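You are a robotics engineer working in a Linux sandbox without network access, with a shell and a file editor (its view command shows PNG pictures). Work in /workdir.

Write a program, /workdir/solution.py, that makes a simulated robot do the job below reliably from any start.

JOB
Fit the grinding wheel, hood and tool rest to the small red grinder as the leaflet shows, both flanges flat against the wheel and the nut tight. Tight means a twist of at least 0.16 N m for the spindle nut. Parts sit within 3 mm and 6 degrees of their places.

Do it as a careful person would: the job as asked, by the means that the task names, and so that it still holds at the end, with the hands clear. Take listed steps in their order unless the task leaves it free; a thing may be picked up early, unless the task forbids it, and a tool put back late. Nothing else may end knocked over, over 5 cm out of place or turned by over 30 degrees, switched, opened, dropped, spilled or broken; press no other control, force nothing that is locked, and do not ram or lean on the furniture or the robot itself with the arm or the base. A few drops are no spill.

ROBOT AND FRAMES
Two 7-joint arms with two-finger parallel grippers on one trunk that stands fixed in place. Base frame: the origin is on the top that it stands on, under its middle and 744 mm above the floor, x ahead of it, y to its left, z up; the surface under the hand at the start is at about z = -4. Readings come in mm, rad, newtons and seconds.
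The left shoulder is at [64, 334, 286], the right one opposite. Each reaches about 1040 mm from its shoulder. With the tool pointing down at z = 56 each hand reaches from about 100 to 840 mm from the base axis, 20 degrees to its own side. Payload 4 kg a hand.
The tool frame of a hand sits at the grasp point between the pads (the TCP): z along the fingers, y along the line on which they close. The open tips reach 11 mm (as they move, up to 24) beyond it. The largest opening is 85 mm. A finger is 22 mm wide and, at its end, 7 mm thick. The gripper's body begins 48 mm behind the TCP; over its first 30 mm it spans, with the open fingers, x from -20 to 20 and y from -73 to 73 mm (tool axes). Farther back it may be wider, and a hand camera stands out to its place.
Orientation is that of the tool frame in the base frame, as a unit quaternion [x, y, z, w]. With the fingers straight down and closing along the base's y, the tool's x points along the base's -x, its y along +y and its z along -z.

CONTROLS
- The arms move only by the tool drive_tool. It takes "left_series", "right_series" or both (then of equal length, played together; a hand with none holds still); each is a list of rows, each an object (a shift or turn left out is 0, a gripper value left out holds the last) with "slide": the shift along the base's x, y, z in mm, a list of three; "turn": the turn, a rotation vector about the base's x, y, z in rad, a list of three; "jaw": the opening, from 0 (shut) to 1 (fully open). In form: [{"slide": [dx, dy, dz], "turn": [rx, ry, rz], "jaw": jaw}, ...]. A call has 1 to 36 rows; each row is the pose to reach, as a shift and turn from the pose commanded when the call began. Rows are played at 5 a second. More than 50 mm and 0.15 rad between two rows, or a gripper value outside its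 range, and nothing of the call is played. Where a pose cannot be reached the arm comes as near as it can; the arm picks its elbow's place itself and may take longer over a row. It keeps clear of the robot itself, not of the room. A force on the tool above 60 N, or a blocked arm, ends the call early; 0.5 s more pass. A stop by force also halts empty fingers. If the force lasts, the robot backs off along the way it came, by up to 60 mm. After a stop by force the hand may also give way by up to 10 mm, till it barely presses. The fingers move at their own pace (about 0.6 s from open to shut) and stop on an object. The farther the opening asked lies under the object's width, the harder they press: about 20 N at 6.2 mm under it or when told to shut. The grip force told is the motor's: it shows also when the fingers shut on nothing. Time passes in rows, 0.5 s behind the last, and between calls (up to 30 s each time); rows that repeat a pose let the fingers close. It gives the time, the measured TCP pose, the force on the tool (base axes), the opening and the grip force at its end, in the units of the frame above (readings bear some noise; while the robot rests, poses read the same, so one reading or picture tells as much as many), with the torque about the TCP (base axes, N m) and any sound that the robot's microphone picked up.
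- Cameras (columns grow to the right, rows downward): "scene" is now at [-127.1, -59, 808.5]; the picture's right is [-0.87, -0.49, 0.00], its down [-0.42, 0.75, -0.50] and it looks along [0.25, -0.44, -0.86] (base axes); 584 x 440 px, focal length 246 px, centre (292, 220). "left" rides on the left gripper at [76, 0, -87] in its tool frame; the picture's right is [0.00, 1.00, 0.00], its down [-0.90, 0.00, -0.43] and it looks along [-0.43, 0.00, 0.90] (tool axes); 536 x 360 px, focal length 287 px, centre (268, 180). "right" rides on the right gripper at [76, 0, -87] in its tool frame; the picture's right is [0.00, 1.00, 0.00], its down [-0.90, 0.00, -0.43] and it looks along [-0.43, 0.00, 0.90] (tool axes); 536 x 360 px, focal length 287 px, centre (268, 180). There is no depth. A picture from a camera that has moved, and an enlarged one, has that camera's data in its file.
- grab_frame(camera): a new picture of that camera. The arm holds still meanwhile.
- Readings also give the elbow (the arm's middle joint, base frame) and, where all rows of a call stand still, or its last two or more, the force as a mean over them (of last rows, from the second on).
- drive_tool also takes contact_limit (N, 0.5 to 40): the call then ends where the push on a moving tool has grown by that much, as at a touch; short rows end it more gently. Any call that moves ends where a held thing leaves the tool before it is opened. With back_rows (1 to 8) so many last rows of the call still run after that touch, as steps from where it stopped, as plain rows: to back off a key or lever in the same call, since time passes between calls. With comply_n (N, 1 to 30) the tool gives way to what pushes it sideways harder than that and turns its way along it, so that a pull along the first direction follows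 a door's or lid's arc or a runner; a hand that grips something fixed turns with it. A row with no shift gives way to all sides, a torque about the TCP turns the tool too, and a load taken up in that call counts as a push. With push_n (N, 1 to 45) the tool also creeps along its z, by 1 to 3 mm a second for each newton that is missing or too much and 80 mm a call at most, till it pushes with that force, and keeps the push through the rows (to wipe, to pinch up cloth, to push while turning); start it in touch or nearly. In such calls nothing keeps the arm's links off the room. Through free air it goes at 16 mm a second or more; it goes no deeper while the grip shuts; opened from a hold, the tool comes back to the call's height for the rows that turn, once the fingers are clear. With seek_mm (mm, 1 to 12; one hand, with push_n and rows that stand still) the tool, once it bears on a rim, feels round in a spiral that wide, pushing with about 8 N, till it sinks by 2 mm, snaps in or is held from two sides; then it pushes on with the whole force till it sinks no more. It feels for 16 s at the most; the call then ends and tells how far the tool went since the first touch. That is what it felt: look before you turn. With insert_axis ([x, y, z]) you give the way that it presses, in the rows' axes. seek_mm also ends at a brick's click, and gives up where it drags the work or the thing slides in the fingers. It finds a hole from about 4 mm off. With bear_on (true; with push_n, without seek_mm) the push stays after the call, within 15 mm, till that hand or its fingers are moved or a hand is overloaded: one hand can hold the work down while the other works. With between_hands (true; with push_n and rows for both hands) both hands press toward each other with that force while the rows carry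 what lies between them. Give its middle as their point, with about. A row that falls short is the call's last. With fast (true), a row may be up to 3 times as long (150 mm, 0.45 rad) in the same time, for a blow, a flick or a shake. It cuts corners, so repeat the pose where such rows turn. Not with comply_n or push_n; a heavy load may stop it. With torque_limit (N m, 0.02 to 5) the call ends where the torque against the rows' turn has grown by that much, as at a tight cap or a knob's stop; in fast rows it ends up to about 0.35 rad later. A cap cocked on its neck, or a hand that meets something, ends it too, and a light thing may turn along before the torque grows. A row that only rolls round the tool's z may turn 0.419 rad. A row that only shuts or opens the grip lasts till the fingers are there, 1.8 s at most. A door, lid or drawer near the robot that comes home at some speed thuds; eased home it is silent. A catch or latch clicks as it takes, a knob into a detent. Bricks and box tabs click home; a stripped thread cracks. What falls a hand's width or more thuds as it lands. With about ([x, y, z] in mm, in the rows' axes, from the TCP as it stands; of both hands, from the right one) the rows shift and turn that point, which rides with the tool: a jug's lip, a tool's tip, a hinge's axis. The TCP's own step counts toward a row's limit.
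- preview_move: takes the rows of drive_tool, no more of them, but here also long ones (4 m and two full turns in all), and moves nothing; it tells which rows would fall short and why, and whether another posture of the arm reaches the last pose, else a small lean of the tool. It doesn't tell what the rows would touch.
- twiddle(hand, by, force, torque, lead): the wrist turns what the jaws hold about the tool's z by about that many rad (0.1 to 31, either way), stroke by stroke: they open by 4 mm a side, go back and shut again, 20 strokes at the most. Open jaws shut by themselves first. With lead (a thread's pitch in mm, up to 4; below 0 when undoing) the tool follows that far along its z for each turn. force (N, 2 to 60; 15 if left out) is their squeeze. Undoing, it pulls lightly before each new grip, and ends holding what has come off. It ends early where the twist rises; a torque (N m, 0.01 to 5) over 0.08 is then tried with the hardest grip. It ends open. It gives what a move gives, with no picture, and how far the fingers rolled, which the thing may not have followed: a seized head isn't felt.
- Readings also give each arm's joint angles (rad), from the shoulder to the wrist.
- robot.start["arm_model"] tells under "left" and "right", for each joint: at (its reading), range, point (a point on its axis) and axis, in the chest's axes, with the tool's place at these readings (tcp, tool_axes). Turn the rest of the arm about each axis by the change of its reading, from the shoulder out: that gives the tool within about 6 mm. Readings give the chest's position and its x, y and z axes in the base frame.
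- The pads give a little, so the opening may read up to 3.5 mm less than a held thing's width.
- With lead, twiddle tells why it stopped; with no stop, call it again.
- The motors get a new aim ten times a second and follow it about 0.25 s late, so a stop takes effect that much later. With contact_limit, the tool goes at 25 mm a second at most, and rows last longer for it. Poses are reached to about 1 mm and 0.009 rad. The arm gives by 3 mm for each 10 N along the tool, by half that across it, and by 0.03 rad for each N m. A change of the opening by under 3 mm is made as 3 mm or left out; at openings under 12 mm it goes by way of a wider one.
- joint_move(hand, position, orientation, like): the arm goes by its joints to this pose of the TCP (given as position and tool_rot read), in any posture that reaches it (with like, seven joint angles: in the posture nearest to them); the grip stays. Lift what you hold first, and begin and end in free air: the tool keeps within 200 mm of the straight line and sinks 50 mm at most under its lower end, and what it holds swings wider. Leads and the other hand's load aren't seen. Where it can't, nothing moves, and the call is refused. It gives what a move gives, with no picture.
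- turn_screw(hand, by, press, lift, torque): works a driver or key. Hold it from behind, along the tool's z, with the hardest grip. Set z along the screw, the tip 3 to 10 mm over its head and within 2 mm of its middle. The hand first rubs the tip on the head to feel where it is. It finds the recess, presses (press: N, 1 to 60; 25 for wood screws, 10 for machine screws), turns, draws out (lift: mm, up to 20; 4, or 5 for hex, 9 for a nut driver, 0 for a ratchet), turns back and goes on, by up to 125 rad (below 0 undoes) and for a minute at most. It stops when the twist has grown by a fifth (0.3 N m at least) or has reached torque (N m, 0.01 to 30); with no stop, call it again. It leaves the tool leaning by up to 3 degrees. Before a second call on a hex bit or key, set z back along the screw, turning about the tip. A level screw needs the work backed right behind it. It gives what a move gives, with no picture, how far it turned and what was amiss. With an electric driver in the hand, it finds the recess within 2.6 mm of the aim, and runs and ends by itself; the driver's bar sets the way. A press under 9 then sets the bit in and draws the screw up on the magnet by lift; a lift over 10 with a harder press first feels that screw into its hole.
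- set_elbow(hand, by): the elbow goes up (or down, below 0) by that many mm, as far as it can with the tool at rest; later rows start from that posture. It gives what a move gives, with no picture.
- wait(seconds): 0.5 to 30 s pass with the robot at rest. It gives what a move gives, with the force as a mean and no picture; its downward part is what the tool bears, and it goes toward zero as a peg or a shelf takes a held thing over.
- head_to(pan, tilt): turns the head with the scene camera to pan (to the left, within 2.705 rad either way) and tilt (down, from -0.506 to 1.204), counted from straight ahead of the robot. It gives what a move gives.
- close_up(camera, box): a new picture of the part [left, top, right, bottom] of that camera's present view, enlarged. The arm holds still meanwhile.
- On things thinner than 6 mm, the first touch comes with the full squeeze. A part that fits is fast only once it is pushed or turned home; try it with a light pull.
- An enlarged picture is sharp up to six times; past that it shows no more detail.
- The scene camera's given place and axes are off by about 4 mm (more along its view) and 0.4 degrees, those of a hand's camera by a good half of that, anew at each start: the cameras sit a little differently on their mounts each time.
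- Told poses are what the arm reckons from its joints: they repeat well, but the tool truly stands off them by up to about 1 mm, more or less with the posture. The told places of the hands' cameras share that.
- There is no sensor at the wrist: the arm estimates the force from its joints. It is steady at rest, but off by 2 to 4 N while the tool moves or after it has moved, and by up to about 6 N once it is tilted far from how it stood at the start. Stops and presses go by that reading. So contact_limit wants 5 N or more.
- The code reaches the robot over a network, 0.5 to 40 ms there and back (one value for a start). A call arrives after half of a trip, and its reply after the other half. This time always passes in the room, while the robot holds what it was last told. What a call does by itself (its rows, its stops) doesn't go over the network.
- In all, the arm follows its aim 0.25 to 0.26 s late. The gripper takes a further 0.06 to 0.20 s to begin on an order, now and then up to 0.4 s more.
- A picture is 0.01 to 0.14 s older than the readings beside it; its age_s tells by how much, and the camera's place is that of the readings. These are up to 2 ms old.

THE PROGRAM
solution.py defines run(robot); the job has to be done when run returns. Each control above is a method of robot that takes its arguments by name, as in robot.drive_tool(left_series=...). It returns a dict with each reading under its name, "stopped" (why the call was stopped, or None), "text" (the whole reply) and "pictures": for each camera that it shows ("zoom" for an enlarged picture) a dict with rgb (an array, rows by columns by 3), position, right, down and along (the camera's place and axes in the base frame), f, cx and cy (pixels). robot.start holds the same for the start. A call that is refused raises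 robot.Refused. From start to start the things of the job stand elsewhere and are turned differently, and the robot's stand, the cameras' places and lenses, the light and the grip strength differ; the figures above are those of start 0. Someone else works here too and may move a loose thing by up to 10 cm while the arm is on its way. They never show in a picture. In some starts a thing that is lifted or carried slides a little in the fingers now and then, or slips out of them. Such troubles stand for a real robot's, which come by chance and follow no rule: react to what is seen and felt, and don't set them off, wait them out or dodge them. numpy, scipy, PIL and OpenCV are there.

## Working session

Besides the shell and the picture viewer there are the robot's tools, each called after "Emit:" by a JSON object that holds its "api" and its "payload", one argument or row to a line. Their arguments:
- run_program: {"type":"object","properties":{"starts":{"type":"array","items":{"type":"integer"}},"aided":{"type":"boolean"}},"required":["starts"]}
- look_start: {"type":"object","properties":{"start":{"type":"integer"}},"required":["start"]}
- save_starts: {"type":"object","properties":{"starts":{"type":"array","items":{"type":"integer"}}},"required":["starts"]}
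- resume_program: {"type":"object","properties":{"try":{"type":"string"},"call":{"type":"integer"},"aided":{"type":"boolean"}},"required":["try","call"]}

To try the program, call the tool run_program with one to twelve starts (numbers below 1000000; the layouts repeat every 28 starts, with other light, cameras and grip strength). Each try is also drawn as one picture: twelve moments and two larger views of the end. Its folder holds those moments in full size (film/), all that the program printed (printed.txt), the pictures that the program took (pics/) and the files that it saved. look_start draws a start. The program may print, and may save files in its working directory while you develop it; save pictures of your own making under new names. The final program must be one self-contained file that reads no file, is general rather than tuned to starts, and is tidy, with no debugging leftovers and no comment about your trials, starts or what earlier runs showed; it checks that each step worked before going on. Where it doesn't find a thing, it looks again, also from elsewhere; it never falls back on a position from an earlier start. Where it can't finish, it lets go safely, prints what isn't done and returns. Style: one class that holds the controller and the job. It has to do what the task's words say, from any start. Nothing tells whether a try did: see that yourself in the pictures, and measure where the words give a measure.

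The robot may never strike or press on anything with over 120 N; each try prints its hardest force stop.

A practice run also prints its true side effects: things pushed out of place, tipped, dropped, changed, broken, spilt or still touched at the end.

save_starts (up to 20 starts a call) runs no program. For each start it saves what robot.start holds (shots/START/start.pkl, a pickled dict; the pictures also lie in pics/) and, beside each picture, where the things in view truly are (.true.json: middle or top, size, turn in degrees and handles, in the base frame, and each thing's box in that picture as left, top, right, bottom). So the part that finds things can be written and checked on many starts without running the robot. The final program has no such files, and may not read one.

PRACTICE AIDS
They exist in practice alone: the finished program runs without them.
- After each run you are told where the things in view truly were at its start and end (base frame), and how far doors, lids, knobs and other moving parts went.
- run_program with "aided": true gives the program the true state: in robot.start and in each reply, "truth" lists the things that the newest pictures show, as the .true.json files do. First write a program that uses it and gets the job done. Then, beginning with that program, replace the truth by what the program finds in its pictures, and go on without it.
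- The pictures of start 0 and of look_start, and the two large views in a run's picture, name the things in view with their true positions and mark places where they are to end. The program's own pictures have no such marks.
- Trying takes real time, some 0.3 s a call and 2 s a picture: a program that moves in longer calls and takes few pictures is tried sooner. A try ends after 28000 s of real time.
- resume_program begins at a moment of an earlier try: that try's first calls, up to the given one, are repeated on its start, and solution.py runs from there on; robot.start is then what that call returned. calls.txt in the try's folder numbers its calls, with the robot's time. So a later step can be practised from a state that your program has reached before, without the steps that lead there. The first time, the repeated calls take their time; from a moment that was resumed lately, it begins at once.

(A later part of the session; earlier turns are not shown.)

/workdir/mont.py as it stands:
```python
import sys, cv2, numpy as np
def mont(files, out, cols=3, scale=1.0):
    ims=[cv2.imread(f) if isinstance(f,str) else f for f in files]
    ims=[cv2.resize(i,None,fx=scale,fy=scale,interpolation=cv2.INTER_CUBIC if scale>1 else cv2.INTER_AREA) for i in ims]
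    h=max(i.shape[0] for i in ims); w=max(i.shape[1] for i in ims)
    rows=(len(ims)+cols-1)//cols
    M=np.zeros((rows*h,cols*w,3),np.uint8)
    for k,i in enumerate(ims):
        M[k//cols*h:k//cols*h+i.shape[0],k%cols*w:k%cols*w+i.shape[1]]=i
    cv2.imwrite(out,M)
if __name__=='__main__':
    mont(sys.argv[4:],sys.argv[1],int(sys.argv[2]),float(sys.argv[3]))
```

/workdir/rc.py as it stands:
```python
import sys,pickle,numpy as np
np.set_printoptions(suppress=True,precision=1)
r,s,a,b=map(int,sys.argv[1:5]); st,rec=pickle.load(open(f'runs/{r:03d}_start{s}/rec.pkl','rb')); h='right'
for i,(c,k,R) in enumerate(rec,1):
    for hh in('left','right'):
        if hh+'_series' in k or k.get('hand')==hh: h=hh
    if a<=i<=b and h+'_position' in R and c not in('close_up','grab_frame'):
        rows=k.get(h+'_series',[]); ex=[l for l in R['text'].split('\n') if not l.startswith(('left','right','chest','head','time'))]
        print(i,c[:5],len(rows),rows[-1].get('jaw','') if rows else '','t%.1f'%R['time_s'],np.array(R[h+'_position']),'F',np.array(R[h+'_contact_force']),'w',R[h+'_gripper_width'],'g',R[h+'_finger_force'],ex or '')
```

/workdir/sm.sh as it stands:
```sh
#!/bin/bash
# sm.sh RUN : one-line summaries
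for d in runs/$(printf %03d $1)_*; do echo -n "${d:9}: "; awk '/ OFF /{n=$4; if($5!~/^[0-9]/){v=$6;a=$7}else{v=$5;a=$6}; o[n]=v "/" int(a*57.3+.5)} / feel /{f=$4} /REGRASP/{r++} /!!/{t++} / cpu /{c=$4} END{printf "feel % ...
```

Emit:
{"api": "run_program", "payload": {
  "starts": [28,29,30,31,32,33,34,35],
  "aided": true
}}

```text
start 28: the program ran to its end; ended at 619 s after 421 calls; force stops 1, the hardest at 60 N; side effects: none; picture: runs/031_start28/film.png
truly, at the start (base frame, mm): spacer collar middle [135.0, -598.0, 16.0], turned -33.0 degrees; wheel flange middle [112.0, -633.0, 28.0], turned 147.0 degrees; reducing bush middle [88.0, -672.0, 15.0], turned -33.0 degrees; grinding wheel middle [9.0, -794.0, 66.0], turned -33.0 degrees; wheel flange middle [60.0, -714.0, 28.0], turned -33.0 degrees; tool rest middle [340.0, -304.0, 24.0], turned 15.0 degrees; wheel hood middle [125.0, -164.0, 65.0], turned -79.0 degrees; spindle nut middle [38.0, -749.0, 21.0], turned -33.0 degrees; leaflet middle [504.0, -497.0, 126.0], turned -100.0 degrees; burnt clutch shoe middle [369.0, 4.0, 6.0], turned -88.0 degrees; burnt clutch shoe middle [375.0, 79.0, 6.0], turned -95.0 degrees; relined clutch shoe middle [382.0, 152.0, 5.0], turned -108.0 degrees; relined clutch shoe middle [224.0, 15.0, 5.0], turned -99.0 degrees; relined clutch shoe middle [230.0, 89.0, 5.0], turned -90.0 degrees
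truly, at the end (base frame, mm): spacer collar middle [221.0, -499.0, 92.0], turned -5.0 degrees; wheel flange middle [220.0, -511.0, 92.0], turned 175.0 degrees; grinding wheel middle [220.0, -524.0, 92.0], turned -5.0 degrees; wheel flange middle [218.0, -536.0, 92.0], turned -5.0 degrees; tool rest middle [340.0, -304.0, 24.0], turned 15.0 degrees; wheel hood middle [125.0, -164.0, 65.0], turned -79.0 degrees; spindle nut middle [203.0, -670.0, 2.0], turned -156.0 degrees; wheel rack middle [69.0, -700.0, 11.0], turned -123.0 degrees; leaflet middle [504.0, -497.0, 126.0], turned -100.0 degrees
the wheel has slipped
the nut has slipped
the nut is not to be found; not fitted: nut, hood, tool rest

start 29: the program ran to its end; ended at 790 s after 508 calls; force stops 0; side effects: none; picture: runs/031_start29/film.png
truly, at the start (base frame, mm): spacer collar middle [314.0, -565.0, 18.0], turned 21.0 degrees; wheel flange middle [328.0, -602.0, 30.0], turned -159.0 degrees; reducing bush middle [344.0, -644.0, 16.0], turned 21.0 degrees; grinding wheel middle [395.0, -776.0, 66.0], turned 21.0 degrees; wheel flange middle [362.0, -690.0, 30.0], turned 21.0 degrees; tool rest middle [365.0, -175.0, 26.0], turned 89.0 degrees; wheel hood middle [181.0, -70.0, 66.0], turned -107.0 degrees; spindle nut middle [376.0, -728.0, 23.0], turned 21.0 degrees; burnt clutch shoe middle [359.0, 77.0, 9.0], turned -76.0 degrees; leaflet middle [603.0, -391.0, 138.0], turned -92.0 degrees; burnt clutch shoe middle [351.0, 152.0, 9.0], turned -83.0 degrees; wheel rack middle [356.0, -675.0, 13.0], turned -69.0 degrees; peg holder middle [221.0, -137.0, 14.0], turned -107.0 degrees
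truly, at the end (base frame, mm): spacer collar middle [316.0, -444.0, 92.0], turned 7.0 degrees; wheel flange middle [318.0, -455.0, 92.0], turned -173.0 degrees; grinding wheel middle [319.0, -467.0, 91.0], turned 7.0 degrees; tool rest middle [243.0, -477.0, 68.0], turned -84.0 degrees; wheel hood middle [339.0, -464.0, 99.0], turned -83.0 degrees; spindle nut middle [322.0, -490.0, 92.0], turned -173.0 degrees; leaflet middle [603.0, -391.0, 138.0], turned -92.0 degrees; wheel rack middle [356.0, -675.0, 13.0], turned -69.0 degrees; peg holder middle [221.0, -137.0, 14.0], turned -107.0 degrees

start 30: the program ran to its end; ended at 821 s after 573 calls; force stops 0; side effects: none; picture: runs/031_start30/film.png
truly, at the start (base frame, mm): spacer collar middle [265.0, -326.0, 18.0], turned 51.0 degrees; wheel flange middle [298.0, -352.0, 31.0], turned -129.0 degrees; reducing bush middle [334.0, -381.0, 17.0], turned 51.0 degrees; grinding wheel middle [449.0, -472.0, 68.0], turned 51.0 degrees; wheel flange middle [374.0, -413.0, 31.0], turned 51.0 degrees; tool rest middle [255.0, 76.0, 27.0], turned 19.0 degrees; wheel hood middle [8.0, 138.0, 68.0], turned -46.0 degrees; spindle nut middle [407.0, -439.0, 24.0], turned 51.0 degrees; leaflet middle [512.0, -132.0, 126.0], turned -55.0 degrees; wheel rack middle [361.0, -402.0, 13.0], turned -39.0 degrees
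truly, at the end (base frame, mm): spacer collar middle [245.0, -189.0, 95.0], turned 45.0 degrees; wheel flange middle [253.0, -197.0, 95.0], turned -135.0 degrees; grinding wheel middle [262.0, -206.0, 95.0], turned 45.0 degrees; tool rest middle [206.0, -263.0, 71.0], turned -45.0 degrees; wheel hood middle [277.0, -192.0, 102.0], turned -45.0 degrees; spindle nut middle [279.0, -224.0, 96.0], turned -135.0 degrees; leaflet middle [512.0, -132.0, 126.0], turned -55.0 degrees; wheel rack middle [361.0, -402.0, 13.0], turned -39.0 degrees
the outer flange has slipped
the fingers do not get round the outer flange

start 31: the program ran to its end; ended at 879 s after 556 calls; force stops 0; side effects: none; picture: runs/031_start31/film.png
truly, at the start (base frame, mm): wheel flange middle [95.0, -701.0, 28.0], turned -174.0 degrees; grinding wheel middle [116.0, -892.0, 66.0], turned 6.0 degrees; wheel flange middle [105.0, -797.0, 28.0], turned 6.0 degrees; tool rest middle [308.0, -410.0, 32.0], turned -10.0 degrees; wheel hood middle [263.0, -185.0, 65.0], turned -124.0 degrees; spindle nut middle [110.0, -839.0, 21.0], turned 6.0 degrees; leaflet middle [491.0, -712.0, 135.0], turned -76.0 degrees; burnt clutch shoe middle [362.0, -24.0, 6.0], turned -91.0 degrees; burnt clutch shoe middle [360.0, -99.0, 6.0], turned -84.0 degrees; relined clutch shoe middle [365.0, 50.0, 5.0], turned -104.0 degrees; relined clutch shoe middle [217.0, -22.0, 5.0], turned -86.0 degrees; relined clutch shoe middle [216.0, -97.0, 5.0], turned -95.0 degrees; knurled nut middle [376.0, 121.0, 2.0], turned -91.0 degrees; peg holder middle [283.0, -262.0, 12.0], turned -124.0 degrees; leaflet middle [567.0, 207.0, 135.0], turned -91.0 degrees
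truly, at the end (base frame, mm): spacer collar middle [242.0, -610.0, 92.0], turned -2.0 degrees; wheel flange middle [242.0, -622.0, 93.0], turned 177.0 degrees; grinding wheel middle [242.0, -635.0, 92.0], turned -3.0 degrees; wheel flange middle [241.0, -647.0, 93.0], turned -3.0 degrees; tool rest middle [163.0, -632.0, 68.0], turned -91.0 degrees; wheel hood middle [262.0, -635.0, 100.0], turned -91.0 degrees; spindle nut middle [241.0, -659.0, 93.0], turned -1.0 degrees; leaflet middle [491.0, -712.0, 135.0], turned -76.0 degrees; wheel rack middle [103.0, -780.0, 11.0], turned -84.0 degrees; peg holder middle [283.0, -262.0, 12.0], turned -124.0 degrees
the tool rest has swung round in the fingers

start 32: the program ran to its end; ended at 664 s after 451 calls; force stops 0; side effects: none; picture: runs/031_start32/film.png
truly, at the start (base frame, mm): spacer collar middle [168.0, 2.0, 22.0], turned 28.0 degrees; wheel flange middle [189.0, -37.0, 34.0], turned -152.0 degrees; reducing bush middle [212.0, -80.0, 20.0], turned 28.0 degrees; grinding wheel middle [284.0, -215.0, 74.0], turned 28.0 degrees; wheel flange middle [237.0, -127.0, 34.0], turned 28.0 degrees; tool rest middle [310.0, 497.0, 30.0], turned -51.0 degrees; wheel hood middle [359.0, 450.0, 74.0], turned -89.0 degrees; spindle nut middle [258.0, -165.0, 27.0], turned 28.0 degrees; leaflet middle [527.0, 67.0, 142.0], turned -81.0 degrees; wheel rack middle [229.0, -111.0, 16.0], turned -62.0 degrees; peg holder middle [423.0, 394.0, 17.0], turned -89.0 degrees; burnt clutch shoe middle [385.0, 661.0, 10.0], turned -82.0 degrees
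truly, at the end (base frame, mm): spacer collar middle [288.0, 141.0, 102.0], turned 1.0 degrees; grinding wheel middle [288.0, 116.0, 101.0], turned 1.0 degrees; wheel flange middle [288.0, 102.0, 102.0], turned 1.0 degrees; tool rest middle [205.0, 114.0, 76.0], turned -89.0 degrees; wheel hood middle [309.0, 116.0, 110.0], turned -89.0 degrees; spindle nut middle [289.0, 90.0, 103.0], turned -179.0 degrees; leaflet middle [555.0, 85.0, 142.0], turned -87.0 degrees; wheel rack middle [229.0, -111.0, 16.0], turned -62.0 degrees; peg holder middle [423.0, 394.0, 17.0], turned -89.0 degrees

start 33: the program ran to its end; ended at 953 s after 607 calls; force stops 0; side effects: none; picture: runs/031_start33/film.png
truly, at the start (base frame, mm): spacer collar middle [112.0, -740.0, 17.0], turned 13.0 degrees; wheel flange middle [121.0, -780.0, 29.0], turned -167.0 degrees; grinding wheel middle [165.0, -966.0, 66.0], turned 13.0 degrees; wheel flange middle [143.0, -874.0, 29.0], turned 13.0 degrees; tool rest middle [227.0, -299.0, 25.0], turned -89.0 degrees; wheel hood middle [358.0, -194.0, 66.0], turned -81.0 degrees; spindle nut middle [153.0, -914.0, 22.0], turned 13.0 degrees; leaflet middle [498.0, -657.0, 122.0], turned -108.0 degrees; burnt clutch shoe middle [375.0, -69.0, 6.0], turned -80.0 degrees; burnt clutch shoe middle [371.0, 6.0, 6.0], turned -87.0 degrees; relined clutch shoe middle [231.0, -78.0, 6.0], turned -91.0 degrees; relined clutch shoe middle [368.0, 79.0, 6.0], turned -100.0 degrees; relined clutch shoe middle [226.0, -4.0, 6.0], turned -82.0 degrees
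truly, at the end (base frame, mm): spacer collar middle [299.0, -588.0, 93.0], turned 3.0 degrees; wheel flange middle [299.0, -600.0, 93.0], turned -177.0 degrees; grinding wheel middle [300.0, -612.0, 92.0], turned 3.0 degrees; wheel flange middle [301.0, -625.0, 93.0], turned 3.0 degrees; tool rest middle [221.0, -616.0, 69.0], turned -87.0 degrees; wheel hood middle [320.0, -611.0, 100.0], turned -87.0 degrees; spindle nut middle [301.0, -636.0, 93.0], turned -177.0 degrees; leaflet middle [498.0, -657.0, 122.0], turned -108.0 degrees; wheel rack middle [139.0, -857.0, 12.0], turned -77.0 degrees
stopped in row 4 (right hand): the held thing left the tool; the commanded pose is now the measured one
the tool rest is not where it should be
the tool rest has slipped
the tool rest has slipped
the tool rest has slipped

start 34: the program ran to its end; ended at 667 s after 432 calls; force stops 0; side effects: none; picture: runs/031_start34/film.png
truly, at the start (base frame, mm): wheel flange middle [96.0, -747.0, 23.0], turned -161.0 degrees; grinding wheel middle [156.0, -920.0, 58.0], turned 19.0 degrees; wheel flange middle [126.0, -835.0, 23.0], turned 19.0 degrees; tool rest middle [334.0, -313.0, 19.0], turned -164.0 degrees; wheel hood middle [182.0, -250.0, 58.0], turned -73.0 degrees; spindle nut middle [139.0, -872.0, 16.0], turned 19.0 degrees; leaflet middle [510.0, -690.0, 122.0], turned -85.0 degrees; burnt clutch shoe middle [362.0, -2.0, 1.0], turned -88.0 degrees; burnt clutch shoe middle [365.0, -79.0, 1.0], turned 99.0 degrees; relined clutch shoe middle [360.0, 72.0, 1.0], turned -101.0 degrees; peg holder middle [251.0, -282.0, 7.0], turned -73.0 degrees; leaflet middle [551.0, 242.0, 122.0], turned -88.0 degrees; knurled nut middle [366.0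, 144.0, -2.0], turned -88.0 degrees; relined clutch shoe middle [217.0, -9.0, 1.0], turned -83.0 degrees; relined clutch shoe middle [220.0, -84.0, 1.0], turned -92.0 degrees
truly, at the end (base frame, mm): spacer collar middle [281.0, -591.0, 84.0], turned 2.0 degrees; grinding wheel middle [282.0, -614.0, 83.0], turned 2.0 degrees; tool rest middle [207.0, -617.0, 60.0], turned -88.0 degrees; wheel hood middle [301.0, -613.0, 90.0], turned -88.0 degrees; spindle nut middle [283.0, -637.0, 84.0], turned -178.0 degrees; leaflet middle [510.0, -690.0, 122.0], turned -85.0 degrees; wheel rack middle [121.0, -819.0, 6.0], turned -71.0 degrees; peg holder middle [251.0, -282.0, 7.0], turned -73.0 degrees

start 35: the program ran to its end; ended at 1050 s after 716 calls; force stops 0; side effects: none; picture: runs/031_start35/film.png
truly, at the start (base frame, mm): spacer collar middle [186.0, 3.0, 20.0], turned 18.0 degrees; wheel flange middle [198.0, -36.0, 32.0], turned -162.0 degrees; reducing bush middle [212.0, -79.0, 18.0], turned 18.0 degrees; grinding wheel middle [256.0, -216.0, 69.0], turned 18.0 degrees; wheel flange middle [227.0, -127.0, 32.0], turned 18.0 degrees; tool rest middle [242.0, 381.0, 28.0], turned -167.0 degrees; wheel hood middle [305.0, 496.0, 68.0], turned -71.0 degrees; spindle nut middle [240.0, -166.0, 25.0], turned 18.0 degrees; leaflet middle [518.0, 66.0, 134.0], turned -87.0 degrees; peg holder middle [378.0, 466.0, 16.0], turned -71.0 degrees; wheel rack middle [222.0, -111.0, 15.0], turned -72.0 degrees
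truly, at the end (base frame, mm): grinding wheel middle [241.0, 96.0, 94.0], turned 0.0 degrees; tool rest middle [242.0, 381.0, 28.0], turned -167.0 degrees; wheel hood middle [261.0, 95.0, 102.0], turned -90.0 degrees; spindle nut middle [241.0, 72.0, 95.0], turned 0.0 degrees; peg holder middle [378.0, 466.0, 16.0], turned -71.0 degrees; burnt clutch shoe middle [341.0, 633.0, 9.0], turned -83.0 degrees; burnt clutch shoe middle [341.0, 708.0, 9.0], turned -90.0 degrees; leaflet middle [518.0, 66.0, 134.0], turned -87.0 degrees
the outer flange has slipped
the outer flange is not where it should be
the fingers do not get round the tool rest
the fingers do not get round the tool rest
the fingers do not get round the tool rest
the fingers do not get round the tool rest
the fingers do not get round the tool rest
the fingers do not get round the tool rest
the fingers do not get round the tool rest
the fingers do not get round the tool rest
the fingers do not get round the tool rest
the tool rest cannot be fitted; not fitted: tool rest
```

```bash
cd /workdir && ./sm.sh 31; cat lg.sh; grep -n 'PLAN nut' runs/031_start28/log.txt; awk '/PLAN nut/{p=1} p' runs/031_start28/log.txt | cut -c1-210 | head -90
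```

```text
start28: feel 0.1 inn 0.4/0 whe 1.1/0 bus 0.2/0 out 0.3/0 col 0.7/0 regr 0 tr 4 cpu 145
start29: feel 0.5 inn 0.2/0 nut 0.4/0 whe 1.1/0 bus 0.6/0 hoo 0.8/2 out 1.1/1 too 0.7/1 col 0.5/1 regr 0 tr 0 cpu 80
   n50 7:-5 9:26 4:16 5:20 6:-14 3:7 4:22 5:23 6:11 7:5
start30: feel 1.1 inn 1.1/0 nut 0.1/1 whe 0.5/0 bus 0.8/0 hoo 1.8/1 out 0.6/1 too 1.2/0 col 0.4/1 regr 0 tr 2 cpu 91
   n54 6:46 4:20 5:17 6:25 6:37 3:46 4:14 5:-2 6:20 6:51
start31: feel -0.1 inn 1.1/0 nut 0.5/1 whe 1.4/0 bus 1.4/0 hoo 1.2/1 out 0.2/0 too 0.8/0 col 1.3/0 regr 0 tr 1 cpu 91
   n53 3:20 4:-15 5:15 6:40 7:12 3:37 4:14 5:5 6:39 7:35
start32: feel -0.6 inn 1.4/0 nut 0.6/0 whe 0.8/1 bus 1.6/0 hoo 1.6/1 out 1.8/0 too 0.8/0 col 1.6/0 regr 0 tr 0 cpu 68
   n39 9:34 9:27 4:17 5:8 6:33 3:17 4:20 5:-3 6:51 7:6
start33: feel -1.3 inn 0.7/0 nut 0.3/1 whe 0.8/0 bus 0.8/1 hoo 1.9/2 out 0.4/1 too 0.6/0 col 0.6/0 regr 3 tr 5 cpu 137
   n38 5:41 9:39 4:57 5:71 6:25 3:40 4:70 5:52 6:25 7:43
start34: feel -1.0 inn 0.4/0 nut 0.3/0 whe 5.4/1 bus 0.3/0 hoo 1.2/1 out 0.2/0 too 1.0/0 col 0.0/1 regr 0 tr 0 cpu 69
   n35 9:-8 9:-11 9:5 9:8 9:20 3:37 4:38 5:-14 6:27 7:13
start35: feel -0.9 inn 0.2/0 nut 0.2/0 whe 1.4/0 bus 0.6/0 hoo 0.4/2 out 0.6/0 col 0.4/1 regr 2 tr 11 cpu 200
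   n36 9:36 9:28 4:50 5:2 6:29 3:42 4:25 5:17 6:37 7:24
#!/bin/bash
# lg.sh RUN START FROMCALL TOCALL [exclude-regex]
awk -v a=$3 -v b=$4 '$1~/^[0-9]+$/ && $1+0>=a && $1+0<=b' runs/$(printf %03d $1)_start$2/log.txt | grep -Ev "${5:-  fit|  text|search}" | sed 's/  */ /g; s/k1.000//' | cut -c1-${W:-170}
186: 223   326 PLAN nut right final w33 c0.0 tips [ 0.  0. -8.] z [ 0. -0. -1.] x [1. 0. 0.] tilts 0 9
 223   326 PLAN nut right final w33 c0.0 tips [ 0.  0. -8.] z [ 0. -0. -1.] x [1. 0. 0.] tilts 0 9
 226   333   travel right [  38.7 -750.   165.8] tilt 0.00 [-1.5  0.4 -0.2  1.8  0.1  0.9 -2.7] plan [-1.6  0.4 -0.   1.8 -0.   0.9 -2.6]
 227   333   fit 61 sight_nut share 0.67 120 [  38.1 -748.9   20.7] y57.5 t0.0 k0.978 f1423 score 0.67
 227   333 sight nut [  38.1 -748.9   20.7] y57.5 t0.0 k0.978 ERR [ 0.1  0.1 -1.3] true [38.0, -749.0, 22.0] yaw -33.0 tilt 90
 229   335   fit 62 sight_nut share 0.70 114 [  37.5 -749.4   20.7] y57.4 t0.0 k0.983 f1110 score 0.70
 229   335 sight nut [  37.5 -749.4   20.7] y57.4 t0.0 k0.983 ERR [-0.5 -0.4 -1.3] true [38.0, -749.0, 22.0] yaw -33.0 tilt 90
 236   352   text drive_tool ['heard: thud', 'stopped in row 6 (right hand): the held thing left the tool; the commanded pose is now the measured one']
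 236   352 !! travel the nut has slipped
 242   358   travel right [ 159.4 -600.   242.1] tilt 0.37 [-0.9 -0.2 -0.3  2.3 -0.   0.7 -0.2] plan [-1.3 -0.2  0.   2.3  0.2  0.7 -0.4]
 243   358   search 1.7s ['0.85', '0.85', '0.85', '0.85', '0.84']
 244   358   search 0.2s ['0.32', '0.31', '0.29', '0.29', '0.26']
 244   358   search 0.2s ['0.32', '0.31', '0.29', '0.29', '0.25']
 244   358   fit 63 close_nut share 0.26 84 [ 186.6 -645.5  138.2] y-163.6 t0.0 k0.969 f913 res 0.31 ERR [-16.4  24.5 136.2] true [203.0, -670.0, 2.0] yaw -156.0 tilt 0
 245   358   search 0.2s ['0.88', '0.87', '0.87', '0.87', '0.87']
 245   358   search 0.2s ['0.89', '0.88', '0.87', '0.87', '0.87']
 245   358   fit 64 close_nut share 0.53 112 [ 201.3 -668.3   22. ] y-147.8 t90.3 k0.969 f1433 res 0.79 ERR [-1.7  1.7 20. ] true [203.0, -670.0, 2.0] yaw -156.0 tilt 0
 248   364   travel right [ 223.7 -691.1  140.7] tilt 0.23 [-0.8  0.6 -0.4  1.7  0.1  1.1 -0.5] plan [-1.1  0.6 -0.   1.7 -0.1  1.1 -0.3]
 250   364   search 0.2s ['0.79', '0.79', '0.79', '0.79', '0.79']
 250   364   search 0.2s ['0.79', '0.79', '0.79', '0.79', '0.79']
 250   364   fit 65 close_nut share 0.63 112 [ 204.2 -671.3    4.7] y-0.1 t90.0 k0.969 f954 res 0.92 ERR [ 1.2 -1.3  2.7] true [203.0, -670.0, 2.0] yaw -156.0 tilt 0
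 250   364   fit 66 second_look_nut share 0.55 224 [ 203.2 -670.2    2.4] y65.9 t89.0 k0.969 f954 min 0.56 ERR [ 0.2 -0.2  0.4] true [203.0, -670.0, 2.0] yaw -156.0 tilt 0
 253   368   travel right [ 242.6 -698.   227.1] tilt 0.23 [-0.8  0.5 -0.4  1.5  0.1  1.4 -0.4] plan [-1.1  0.5  0.   1.5 -0.1  1.4 -0.3]
 254   368   search 1.4s ['0.81', '0.81', '0.81', '0.81', '0.81']
 255   368   search 0.2s ['0.11', '0.11', '0.04', '0.04', '0.02']
 255   368   search 0.2s ['0.22', '0.11', '0.11', '0.09', '0.07']
 255   368   fit 67 close_nut share 0.60 146 [ 184.4 -654.5  138.2] y-32.9 t45.6 k0.969 f1031 res 0.25 ERR [-18.6  15.5 136.2] true [203.0, -670.0, 2.0] yaw -156.0 tilt 0
 256   368   search 0.2s ['0.85', '0.85', '0.85', '0.85', '0.85']
 256   368   search 0.2s ['0.85', '0.85', '0.85', '0.85', '0.85']
 256   368   fit 68 close_nut share 0.61 112 [ 204.6 -671.3    5.6] y22.5 t90.0 k0.969 f1360 res 0.90 ERR [ 1.6 -1.3  3.6] true [203.0, -670.0, 2.0] yaw -156.0 tilt 0
 259   377   travel right [ 218.3 -656.2  126.8] tilt 0.18 [-0.2  0.6 -1.1  2.1  0.5  0.8  1.8] plan [-1.   0.4 -0.   2.1 -0.3  0.7  2.7]
 261   377   search 0.2s ['0.88', '0.88', '0.88', '0.88', '0.88']
 261   377   search 0.2s ['0.88', '0.88', '0.88', '0.88', '0.88']
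 261   377   fit 69 close_nut share 0.63 112 [ 201.9 -669.4    4.9] y-72.5 t88.6 k0.969 f954 res 0.89 ERR [-1.1  0.6  2.9] true [203.0, -670.0, 2.0] yaw -156.0 tilt 0
 261   377   fit 70 second_look_nut share 0.56 224 [ 202.4 -669.6    0.4] y103.5 t89.5 k0.969 f954 min 0.42 ERR [-0.6  0.4 -1.6] true [203.0, -670.0, 2.0] yaw -156.0 tilt 0
 264   388   travel right [ 386.1 -627.5  242.8] tilt 0.18 [-0.9  0.5  0.2  1.4 -0.   1.4 -2. ] plan [-0.8  0.5 -0.   1.4  0.   1.4 -2. ]
 265   388   search 1.6s ['0.74', '0.74', '0.74', '0.74', '0.74']
 266   388   search 0.2s ['0.05', '0.03', '0.03', '0.02', '0.02']
 266   388   search 0.2s ['0.16', '0.09', '0.06', '0.05', '0.05']
 266   388   fit 71 close_nut share 0.65 147 [ 178.3 -651.1  136.5] y-32.5 t40.4 k0.969 f1358 res 0.17 ERR [-24.7  18.9 134.5] true [203.0, -670.0, 2.0] yaw -156.0 tilt 0
 267   388   search 0.2s ['0.80', '0.80', '0.80', '0.80', '0.80']
 267   388   search 0.2s ['0.80', '0.80', '0.80', '0.80', '0.80']
 267   388   fit 72 close_nut share 0.74 112 [ 204.9 -668.4    4.3] y-67.3 t90.0 k0.969 f1433 res 0.88 ERR [1.9 1.6 2.3] true [203.0, -670.0, 2.0] yaw -156.0 tilt 0
 268   388   search 0.2s ['0.17', '0.14', '0.06', '0.05', '0.03']
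 268   388   search 0.2s ['0.17', '0.14', '0.07', '0.06', '0.05']
 268   388   fit 73 close_nut share 0.63 146 [ 214.8 -492.5   15.6] y-103.6 t3.5 k0.969 f1423 res 0.31 ERR [ 11.8 177.5  13.6] true [203.0, -670.0, 2.0] yaw -156.0 tilt 0
 272   402   travel right [ 190.3 -703.2  121.3] tilt 0.33 [-0.7  0.9 -1.1  1.7  0.8  1.5  2.1] plan [-1.4  0.6  0.   1.7  0.2  1.1  2.7]
 274   402   search 0.2s ['0.88', '0.88', '0.88', '0.88', '0.88']
 274   402   search 0.2s ['0.88', '0.88', '0.88', '0.88', '0.88']
 274   402   fit 74 close_nut share 0.62 112 [ 202.  -669.6    5.9] y-3.5 t88.5 k0.969 f954 res 0.89 ERR [-1.   0.4  3.9] true [203.0, -670.0, 2.0] yaw -156.0 tilt 0
 274   402   fit 75 second_look_nut share 0.63 224 [ 202.7 -669.6    1.1] y-178.9 t90.7 k0.969 f954 min 0.42 ERR [-0.3  0.4 -0.9] true [203.0, -670.0, 2.0] yaw -156.0 tilt 0
 278   415   travel right [ 200.3 -434.   242.8] tilt 0.18 [-0.4 -0.1 -0.1  2.2 -0.1  1.2 -2.5] plan [-0.5 -0.1  0.   2.2 -0.1  1.2 -2.6]
 279   415   search 1.4s ['0.74', '0.74', '0.74', '0.73', '0.73']
 283   429   travel right [ -34.6 -669.6  238.5] tilt 0.33 [-1.1  0.7 -1.2  1.6  0.5  1.6  1.7] plan [-1.9  0.4 -0.   1.6  0.   1.4  2.3]
 284   429   search 1.5s ['0.59', '0.59', '0.58', '0.58', '0.58']
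 285   429   search 0.2s ['0.48', '0.45', '0.40', '0.37', '0.35']
 285   429   search 0.2s ['0.48', '0.47', '0.45', '0.44', '0.43']
 285   429   fit 76 close_nut share 0.70 147 [ 128.9 -523.3   13.8] y175.2 t31.4 k0.969 f1433 res 0.55 ERR [-74.1 146.7  11.8] true [203.0, -670.0, 2.0] yaw -156.0 tilt 0
 286   429   search 0.2s ['0.50', '0.46', '0.28', '0.27', '0.27']
 286   429   search 0.2s ['0.50', '0.46', '0.42', '0.28', '0.27']
 286   429   fit 77 close_nut share 0.67 147 [ 140.6 -491.5   12. ] y-58.1 t0.5 k0.969 f1433 res 0.42 ERR [-62.4 178.5  10. ] true [203.0, -670.0, 2.0] yaw -156.0 tilt 0
 287   429   search 0.2s ['0.70', '0.70', '0.70', '0.70', '0.69']
 287   429   search 0.2s ['0.70', '0.70', '0.70', '0.70', '0.69']
 287   429   fit 78 close_nut share 0.53 117 [ 201.8 -668.9    3.1] y-136.1 t89.2 k0.969 f1433 res 0.49 ERR [-1.2  1.1  1.1] true [203.0, -670.0, 2.0] yaw -156.0 tilt 0
 288   429   search 0.2s ['0.48', '0.47', '0.36', '0.35', '0.35']
 288   429   search 0.2s ['0.48', '0.47', '0.44', '0.36', '0.36']
 288   429   fit 79 close_nut share 0.69 147 [ 129.1 -523.2   13.7] y175.2 t31.4 k0.969 f1433 res 0.58 ERR [-73.9 146.8  11.7] true [203.0, -670.0, 2.0] yaw -156.0 tilt 0
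 289   429   search 0.2s ['0.39', '0.34', '0.32', '0.30', '0.28']
 289   429   search 0.2s ['0.49', '0.36', '0.35', '0.34', '0.34']
 289   429   fit 80 close_nut share 0.47 139 [ 206.4 -504.8    7.2] y175.1 t41.6 k0.969 f1433 res 0.35 ERR [  3.4 165.2   5.2] true [203.0, -670.0, 2.0] yaw -156.0 tilt 0
 290   429   search 0.2s ['0.40', '0.39', '0.37', '0.35', '0.35']
 290   429   search 0.2s ['0.55', '0.41', '0.40', '0.39', '0.39']
 290   429   fit 81 close_nut share 0.60 147 [ 234.9 -550.4   15.5] y-94.7 t18.2 k0.969 f1433 res 0.34 ERR [ 31.9 119.6  13.5] true [203.0, -670.0, 2.0] yaw -156.0 tilt 0
 293   439   travel right [ 169.9 -523.   129.6] tilt 0.37 [ 0.2  0.6 -1.3  2.3  0.3  0.9  1.8] plan [-0.7  0.3  0.   2.3 -0.3  0.9  2.7]
 295   439   search 0.2s ['0.50', '0.49', '0.48', '0.48', '0.47']
 295   439   search 0.2s ['0.50', '0.49', '0.48', '0.48', '0.47']
 295   439   fit 82 close_nut share 0.40 146 [ 142.1 -535.3   16.3] y-94.8 t0.0 k0.969 f954 res 0.74 ERR [-60.9 134.7  14.3] true [203.0, -670.0, 2.0] yaw -156.0 tilt 0
 295   439   fit 83 second_look_nut share 0.45 279 [ 131.2 -522.9   10.6] y175.4 t31.4 k0.969 f954 min 0.23 ERR [-71.8 147.1   8.6] true [203.0, -670.0, 2.0] yaw -156.0 tilt 0
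 298   446   travel right [ 161.6 -822.6  244.4] tilt 0.07 [-0.8  0.6 -0.9  1.5  0.4  1.3  0.6] plan [-1.3  0.5 -0.   1.4 -0.1  1.2  1. ]
 299   446   search 1.5s ['0.82', '0.81', '0.81', '0.81', '0.81']
 302   453   travel right [ 539.5 -660.2  244.4] tilt 0.07 [-0.3  0.7 -0.6  1.1  0.4  1.4  0.7] plan [-0.6  0.7  0.   1.1 -0.1  1.3  1. ]
 303   453   search 1.6s ['0.36', '0.36', '0.36', '0.35', '0.32']
 304   453   search 0.2s ['0.53', '0.48', '0.31', '0.30', '0.30']
 304   453   search 0.2s ['0.53', '0.48', '0.31', '0.30', '0.30']
 304   453   fit 84 close_nut share 0.69 146 [ 557.3 -701.6   16.8] y170.1 t3.3 k0.969 f1372 res 0.50 ERR [354.3 -31.6  14.8] true [203.0, -670.0, 2.0] yaw -156.0 tilt 0
 305   453   search 0.2s ['0.34', '0.34', '0.22', '0.21', '0.21']
 305   453   search 0.2s ['0.34', '0.34', '0.30', '0.22', '0.21']
 305   453   fit 85 close_nut share 0.69 146 [ 396.2 -683.1    6.1] y79.8 t2.4 k0.969 f1433 res 0.55 ERR [193.2 -13.1   4.1] true [203.0, -670.0, 2.0] yaw -156.0 tilt 0
 306   453   search 0.2s ['0.45', '0.45', '0.22', '0.22', '0.22']
 306   453   search 0.2s ['0.45', '0.45', '0.22', '0.22', '0.22']
 306   453   fit 86 close_nut share 0.65 146 [ 438.  -691.    17.7] y80.1 t2.5 k0.969 f1423 res 0.30 ERR [235.  -21.   15.7] true [203.0, -670.0, 2.0] yaw -156.0 tilt 0
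```

```bash
cd /workdir && grep -n 'note tool rest' runs/031_start35/log.txt | cut -c1-200 | head -3; awk '/PLAN tool rest/{p=1} p' runs/031_start35/log.txt | cut -c1-230 | head -32; cat ov.py
```

```text
81:  75   115 note tool rest [241.1 381.7  51.8] y-166.4 t0.0 k0.952 ERR [-0.9  0.7  0.9] true [242.0, 381.0, 28.0] yaw -167.0 tilt 0
316: 522   797 note tool rest [239.8 382.   51.8] y-166.6 t0.0 k0.952 ERR [-2.2  1.   0.9] true [242.0, 381.0, 28.0] yaw -167.0 tilt 0
350: 548   829 note tool rest [239.6 381.7  51.1] y-166.7 t0.0 k0.952 ERR [-2.4  0.7  0.1] true [242.0, 381.0, 28.0] yaw -167.0 tilt 0
 491   752 PLAN tool rest right final w46 c0.4 tips [ -0.   -8.6 -12.9] z [-0.  -0.3 -1. ] x [-0.  -1.   0.3] tilts 15 15
 494   758   travel left [418.3 294.6 405.9] tilt 0.00 [-0.9  0.1  0.9  1.4 -0.1  1.6  0.1] plan [-0.1  0.1 -0.   1.4 -0.   1.6  0. ]
 495   761   jm left park [418.4 294.6 850.7] [-0.1  0.   0.   0.3  0.   1.8  0. ] [-0.3 -0.   0.2  0.3 -0.   1.8  0. ]
 496   765   jm right use [314.5 -75.5 405.9] [ 0.8  0.1 -0.   1.4 -0.   1.6 -0. ] [ 0.8  0.1 -0.   1.4 -0.   1.6 -0. ]
 499   770   travel right [248.3 352.  185.2] tilt 0.26 [ 1.1  0.9  0.3  0.9 -0.1  1.2 -0.5] plan [ 1.2  0.9  0.   0.9  0.2  1.2 -0.6]
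 500   770   fit 94 sight_tool rest share 0.83 144 [240.  381.5  50.9] y-166.7 t0.2 k0.952 f1433 score 0.83
 500   770 sight tool rest [240.  381.5  50.9] y-166.7 t0.2 k0.952 ERR [-2.   0.5 -0.1] true [242.0, 381.0, 28.0] yaw -167.0 tilt 0
 502   771   fit 95 sight_tool rest share 0.68 142 [240.2 381.4  51.1] y-166.9 t1.4 k0.952 f1002 score 0.68
 502   771 sight tool rest [240.2 381.4  51.1] y-166.9 t1.4 k0.952 ERR [-1.9  0.9  0.2] true [242.0, 381.0, 28.0] yaw -167.0 tilt 0
 504   774   text drive_tool ["stopped in row 2 (right hand): the force on the tool changed by as much as was asked; the commanded pose now lies on the row's line, as far along as the tool got"]
 504   774 !! take the fingers do not get round the tool rest
 510   781   travel right [240.3 341.5 360.8] tilt 0.36 [ 1.2  0.7  0.2  0.7 -0.1  1.4 -0.2] plan [ 1.3  0.7  0.   0.7  0.1  1.4 -0.3]
 511   781   search 4.7s ['0.60', '0.58', '0.56', '0.53', '0.52']
 512   781   search 0.3s ['0.88', '0.75', '0.69', '0.67', '0.65']
 512   781   search 0.6s ['0.88', '0.79', '0.78', '0.75', '0.72']
 512   781   fit 96 close_tool rest share 0.74 163 [239.9 381.5  51.1] y-166.6 t4.5 k0.952 f1313 res 0.97 ERR [-3.9  0.9  0.2] true [242.0, 381.0, 28.0] yaw -167.0 tilt 0
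 513   781   search 0.3s ['0.53', '0.49', '0.47', '0.46', '0.45']
 513   781   search 0.6s ['0.56', '0.53', '0.53', '0.51', '0.49']
 513   781   fit 97 close_tool rest share 0.44 189 [326.9 480.4  84.7] y113.2 t20.6 k0.952 f1376 res 0.47 ERR [ 88.2 106.7  35.2] true [242.0, 381.0, 28.0] yaw -167.0 tilt 0
 514   781   search 0.3s ['0.75', '0.69', '0.67', '0.66', '0.65']
 514   781   search 0.6s ['0.77', '0.75', '0.69', '0.69', '0.67']
 514   781   fit 98 close_tool rest share 0.50 162 [294.7 320.   60.3] y-178.3 t15.0 k0.952 f1340 res 0.50 ERR [ 57.7 -64.1  10.2] true [242.0, 381.0, 28.0] yaw -167.0 tilt 0
 515   781   search 0.3s ['0.62', '0.58', '0.53', '0.50', '0.50']
 515   781   search 0.6s ['0.67', '0.64', '0.62', '0.61', '0.61']
 515   781   fit 99 close_tool rest share 0.34 187 [333.7 495.9  34.9] y113.5 t41.4 k0.952 f1414 res 0.48 ERR [103.  125.  -10.3] true [242.0, 381.0, 28.0] yaw -167.0 tilt 0
 516   781   search 0.3s ['0.65', '0.59', '0.58', '0.56', '0.55']
 516   781   search 0.6s ['0.68', '0.67', '0.65', '0.63', '0.62']
 516   781   fit 100 close_tool rest share 0.41 137 [336.3 504.6  48.3] y-164.5 t20.7 k0.952 f1410 res 0.34 ERR [ 98.7 130.4  -1.2] true [242.0, 381.0, 28.0] yaw -167.0 tilt 0
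 517   781   search 0.3s ['0.56', '0.55', '0.53', '0.52', '0.51']
 517   781   search 0.6s ['0.62', '0.58', '0.57', '0.56', '0.56']
 517   781   fit 101 close_tool rest share 0.49 189 [400.2 414.5  31.1] y19.4 t0.0 k0.952 f1395 res 0.39 ERR [158.2  33.5 -19.8] true [242.0, 381.0, 28.0] yaw -167.0 tilt 0
 520   797   travel right [296.5 348.2 159.1] tilt 0.51 [0.9 1.1 0.3 0.7 0.2 1.3 0.1] plan [ 1.   1.1  0.   0.7  0.5  1.4 -0. ]
import pickle,sys,glob,cv2,numpy as np
from mont import mont
# ov.py RUN:START:n,n,n ...
ims=[]
for a in sys.argv[1:]:
    r,s,ns=a.split(':'); d=f'runs/{int(r):03d}_start{s}'
    for n in ns.split(','):
        if n[0]=='p':
            rec=pickle.load(open(d+'/rec.pkl','rb'))[1]; k=sum(1 for c in rec[:int(n[1:])] if c[2].get('pictures'))
        f=glob.glob(sorted(glob.glob(d+'/pics/*.png'),key=lambda p:int(p.split('/')[-1].split('_')[0]))[k-1-sum(1 for c in rec if c[2].get('pictures'))] if n[0]=='p' else f'{d}/film/{int(n[1:]):02d}_*' if n[0]=='f' else f'{d}/o{int(n):03d}_*')[0]; im=cv2.imread(f)
        parts=[cv2.resize(im,(536,360))] if n[0] in 'pf' else np.split(im,im.shape[1]//536,1)
        for p in parts:
            p=p.copy(); cv2.putText(p,f'{s}:{n}',(3,14),0,.5,(0,255,255)); ims.append(p)
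mont(ims,'tmp/m.png',min(3,len(ims)) if len(ims)!=4 else 2,1)
```

```bash
cd /workdir && python ov.py 31:28:66,70,75 31:35:94,95,f10; python rc.py 31 35 500 508; grep -E 'text|PLAN|!!' runs/031_start35/log.txt | tail -32 | cut -c1-170; grep -E 'text' runs/031_start28/log.txt | cut -c1-220
```

```text
501 drive 3 0.6551442088049564 t771.0 [241.7 372.9 102.2] F [ 0.  -0.9 -1.7] w 56.0 g 0.1 
503 drive 1 0.6551442088049564 t771.9 [242.1 371.4 102.5] F [ 0.4 -0.5 -0.7] w 56.0 g 0.1 
504 drive 2  t774.1 [240.6 380.7  74.8] F [0.1 0.6 0.1] w 56.0 g 0.2 ["stopped in row 2 (right hand): the force on the tool changed by as much as was asked; the commanded pose now lies on the row's line, as far along as the tool got"]
505 drive 1  t775.0 [240.4 380.2  74.9] F [0.3 1.3 0.9] w 56.0 g 0.0 
506 drive 1 0.7764705882352941 t775.9 [240.5 379.3  74.7] F [-0.4 -0.8  0.1] w 65.9 g 0.0 
507 drive 5  t777.5 [243.4 367.4 118. ] F [ 0.5 -1.1 -1. ] w 65.9 g 0.0 
508 drive 1  t778.4 [243.3 367.6 117.7] F [ 0.2 -1.3 -1.1] w 65.9 g 0.1 
 224   339 !! sight the outer flange is not where it should be
 238   356 PLAN outer flange left REGRASP [ 353.3 -147.4   22.6] y-90.0 t0.0 k1.000 w46 c1.5 tips [-2.8  0.  -7.9] z [ 0.7  0.  -0.7] x [-0.7  0.  -0.7] tilts 44 46
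 257   396 PLAN outer flange left final w46 c1.0 tips [ 9.4  0.  -7.8] z [-0.2 -0.  -1. ] x [ 1.   0.  -0.2] tilts 11 11
 280   429 PLAN nut left final w32 c0.0 tips [ 0.  0. -8.] z [ 0. -0. -1.] x [1. 0. 0.] tilts 0 9
 468   717 PLAN hood left final w11 c0.4 tips [ 0.  84.5 -3.4] z [ 0. -0. -1.] x [0. 1. 0.] tilts 3 0
 491   752 PLAN tool rest right final w46 c0.4 tips [ -0.   -8.6 -12.9] z [-0.  -0.3 -1. ] x [-0.  -1.   0.3] tilts 15 15
 504   774   text drive_tool ["stopped in row 2 (right hand): the force on the tool changed by as much as was asked; the commanded pose now lies on the row's line, as far
 504   774 !! take the fingers do not get round the tool rest
 522   797 PLAN tool rest right final w46 c0.4 tips [ -0.   -8.6 -12.9] z [-0.  -0.3 -1. ] x [-0.  -1.   0.3] tilts 15 15
 530   807   text drive_tool ["stopped in row 2 (right hand): the force on the tool changed by as much as was asked; the commanded pose now lies on the row's line, as far
 530   807 !! take the fingers do not get round the tool rest
 548   829 PLAN tool rest right final w46 c0.4 tips [ -0.   -8.6 -12.9] z [-0.  -0.3 -1. ] x [-0.  -1.   0.3] tilts 15 15
 556   840   text drive_tool ["stopped in row 2 (right hand): the force on the tool changed by as much as was asked; the commanded pose now lies on the row's line, as far
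 556   840 !! take the fingers do not get round the tool rest
 575   864 PLAN tool rest right final w46 c0.4 tips [ -0.   -8.6 -12.9] z [-0.  -0.3 -1. ] x [-0.  -1.   0.3] tilts 15 15
 583   876   text drive_tool ["stopped in row 2 (right hand): the force on the tool changed by as much as was asked; the commanded pose now lies on the row's line, as far
 583   876 !! take the fingers do not get round the tool rest
 601   898 PLAN tool rest right final w46 c0.4 tips [ -0.   -8.6 -12.9] z [-0.  -0.3 -1. ] x [-0.  -1.   0.3] tilts 15 15
 609   908   text drive_tool ["stopped in row 2 (right hand): the force on the tool changed by as much as was asked; the commanded pose now lies on the row's line, as far
 609   908 !! take the fingers do not get round the tool rest
 627   932 PLAN tool rest right final w46 c0.4 tips [ -0.   -8.6 -12.9] z [-0.  -0.3 -1. ] x [-0.  -1.   0.3] tilts 15 15
 635   944   text drive_tool ["stopped in row 2 (right hand): the force on the tool changed by as much as was asked; the commanded pose now lies on the row's line, as far
 635   944 !! take the fingers do not get round the tool rest
 653   968 PLAN tool rest right final w46 c0.4 tips [ -0.   -8.6 -12.9] z [-0.  -0.3 -1. ] x [-0.  -1.   0.3] tilts 15 15
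 661   980   text drive_tool ["stopped in row 2 (right hand): the force on the tool changed by as much as was asked; the commanded pose now lies on the row's line, as far
 661   980 !! take the fingers do not get round the tool rest
 679  1002 PLAN tool rest right final w46 c0.4 tips [ -0.   -8.6 -12.9] z [-0.  -0.3 -1. ] x [-0.  -1.   0.3] tilts 15 15
 687  1012   text drive_tool ["stopped in row 2 (right hand): the force on the tool changed by as much as was asked; the commanded pose now lies on the row's line, as far
 687  1012 !! take the fingers do not get round the tool rest
 705  1036 PLAN tool rest right final w46 c0.4 tips [ -0.   -8.6 -12.9] z [-0.  -0.3 -1. ] x [-0.  -1.   0.3] tilts 15 15
 713  1046   text drive_tool ["stopped in row 2 (right hand): the force on the tool changed by as much as was asked; the commanded pose now lies on the row's line, as far
 713  1046 !! take the fingers do not get round the tool rest
  45    63   text drive_tool ["stopped in row 6 (right hand): the force on the tool changed by as much as was asked; the commanded pose now lies on the row's line, as far along as the tool got"]
 158   247   text drive_tool ['stopped in row 2 (right hand): the held thing left the tool; the commanded pose is now the measured one']
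 236   352   text drive_tool ['heard: thud', 'stopped in row 6 (right hand): the held thing left the tool; the commanded pose is now the measured one']
 313   469   text drive_tool ['stops so far: 1, the hardest at 60 N', 'stopped in row 5 (right hand): the force on the tool passed its limit at 60 N (the readings are from after the stop); the commanded pose is now the m
 314   470   text drive_tool ['stops so far: 1, the hardest at 60 N']
 315   475   text drive_tool ['stops so far: 1, the hardest at 60 N']
 316   476   text joint_move ['stops so far: 1, the hardest at 60 N']
 317   478   text drive_tool ['stops so far: 1, the hardest at 60 N']
 320   480   text drive_tool ['stops so far: 1, the hardest at 60 N']
 321   485   text drive_tool ['stops so far: 1, the hardest at 60 N']
 322   486   text drive_tool ['stops so far: 1, the hardest at 60 N']
 330   493   text drive_tool ['stops so far: 1, the hardest at 60 N']
 331   496   text drive_tool ['stops so far: 1, the hardest at 60 N']
 332   497   text drive_tool ['stops so far: 1, the hardest at 60 N']
 335   499   text drive_tool ['stops so far: 1, the hardest at 60 N']
 336   500   text drive_tool ['stops so far: 1, the hardest at 60 N']
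 337   501   text drive_tool ['stops so far: 1, the hardest at 60 N']
 340   504   text drive_tool ['stops so far: 1, the hardest at 60 N']
 341   508   text drive_tool ['stops so far: 1, the hardest at 60 N']
 342   509   text drive_tool ['stops so far: 1, the hardest at 60 N']
 348   514   text drive_tool ['stops so far: 1, the hardest at 60 N']
 349   522   text drive_tool ['stops so far: 1, the hardest at 60 N']
 350   524   text drive_tool ['stops so far: 1, the hardest at 60 N']
 351   525   text drive_tool ['stops so far: 1, the hardest at 60 N']
 356   529   text drive_tool ['stops so far: 1, the hardest at 60 N']
 357   535   text drive_tool ['stops so far: 1, the hardest at 60 N']
 358   536   text drive_tool ['stops so far: 1, the hardest at 60 N']
 361   538   text drive_tool ['stops so far: 1, the hardest at 60 N']
 362   544   text drive_tool ['stops so far: 1, the hardest at 60 N']
 363   545   text drive_tool ['stops so far: 1, the hardest at 60 N']
 366   547   text drive_tool ['stops so far: 1, the hardest at 60 N']
 367   554   text drive_tool ['stops so far: 1, the hardest at 60 N']
 368   555   text drive_tool ['stops so far: 1, the hardest at 60 N']
 372   559   text drive_tool ['stops so far: 1, the hardest at 60 N']
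 373   562   text drive_tool ['stops so far: 1, the hardest at 60 N']
 374   564   text drive_tool ['stops so far: 1, the hardest at 60 N']
 377   566   text drive_tool ['stops so far: 1, the hardest at 60 N']
 378   568   text drive_tool ['stops so far: 1, the hardest at 60 N']
 379   568   text drive_tool ['stops so far: 1, the hardest at 60 N']
 384   573   text drive_tool ['stops so far: 1, the hardest at 60 N']
 385   575   text drive_tool ['stops so far: 1, the hardest at 60 N']
 386   575   text drive_tool ['stops so far: 1, the hardest at 60 N']
 394   582   text drive_tool ['stops so far: 1, the hardest at 60 N']
 395   585   text drive_tool ['stops so far: 1, the hardest at 60 N']
 396   586   text drive_tool ['stops so far: 1, the hardest at 60 N']
 404   593   text drive_tool ['stops so far: 1, the hardest at 60 N']
 405   597   text drive_tool ['stops so far: 1, the hardest at 60 N']
 406   598   text drive_tool ['stops so far: 1, the hardest at 60 N']
 409   600   text drive_tool ['stops so far: 1, the hardest at 60 N']
 410   602   text drive_tool ['stops so far: 1, the hardest at 60 N']
 411   603   text drive_tool ['stops so far: 1, the hardest at 60 N']
 414   605   text drive_tool ['stops so far: 1, the hardest at 60 N']
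 415   613   text drive_tool ['stops so far: 1, the hardest at 60 N']
 416   614   text drive_tool ['stops so far: 1, the hardest at 60 N']
 417   615   text drive_tool ['stops so far: 1, the hardest at 60 N']
 419   617   text drive_tool ['stops so far: 1, the hardest at 60 N']
 420   618   text drive_tool ['stops so far: 1, the hardest at 60 N']
 421   619   text drive_tool ['stops so far: 1, the hardest at 60 N']
```

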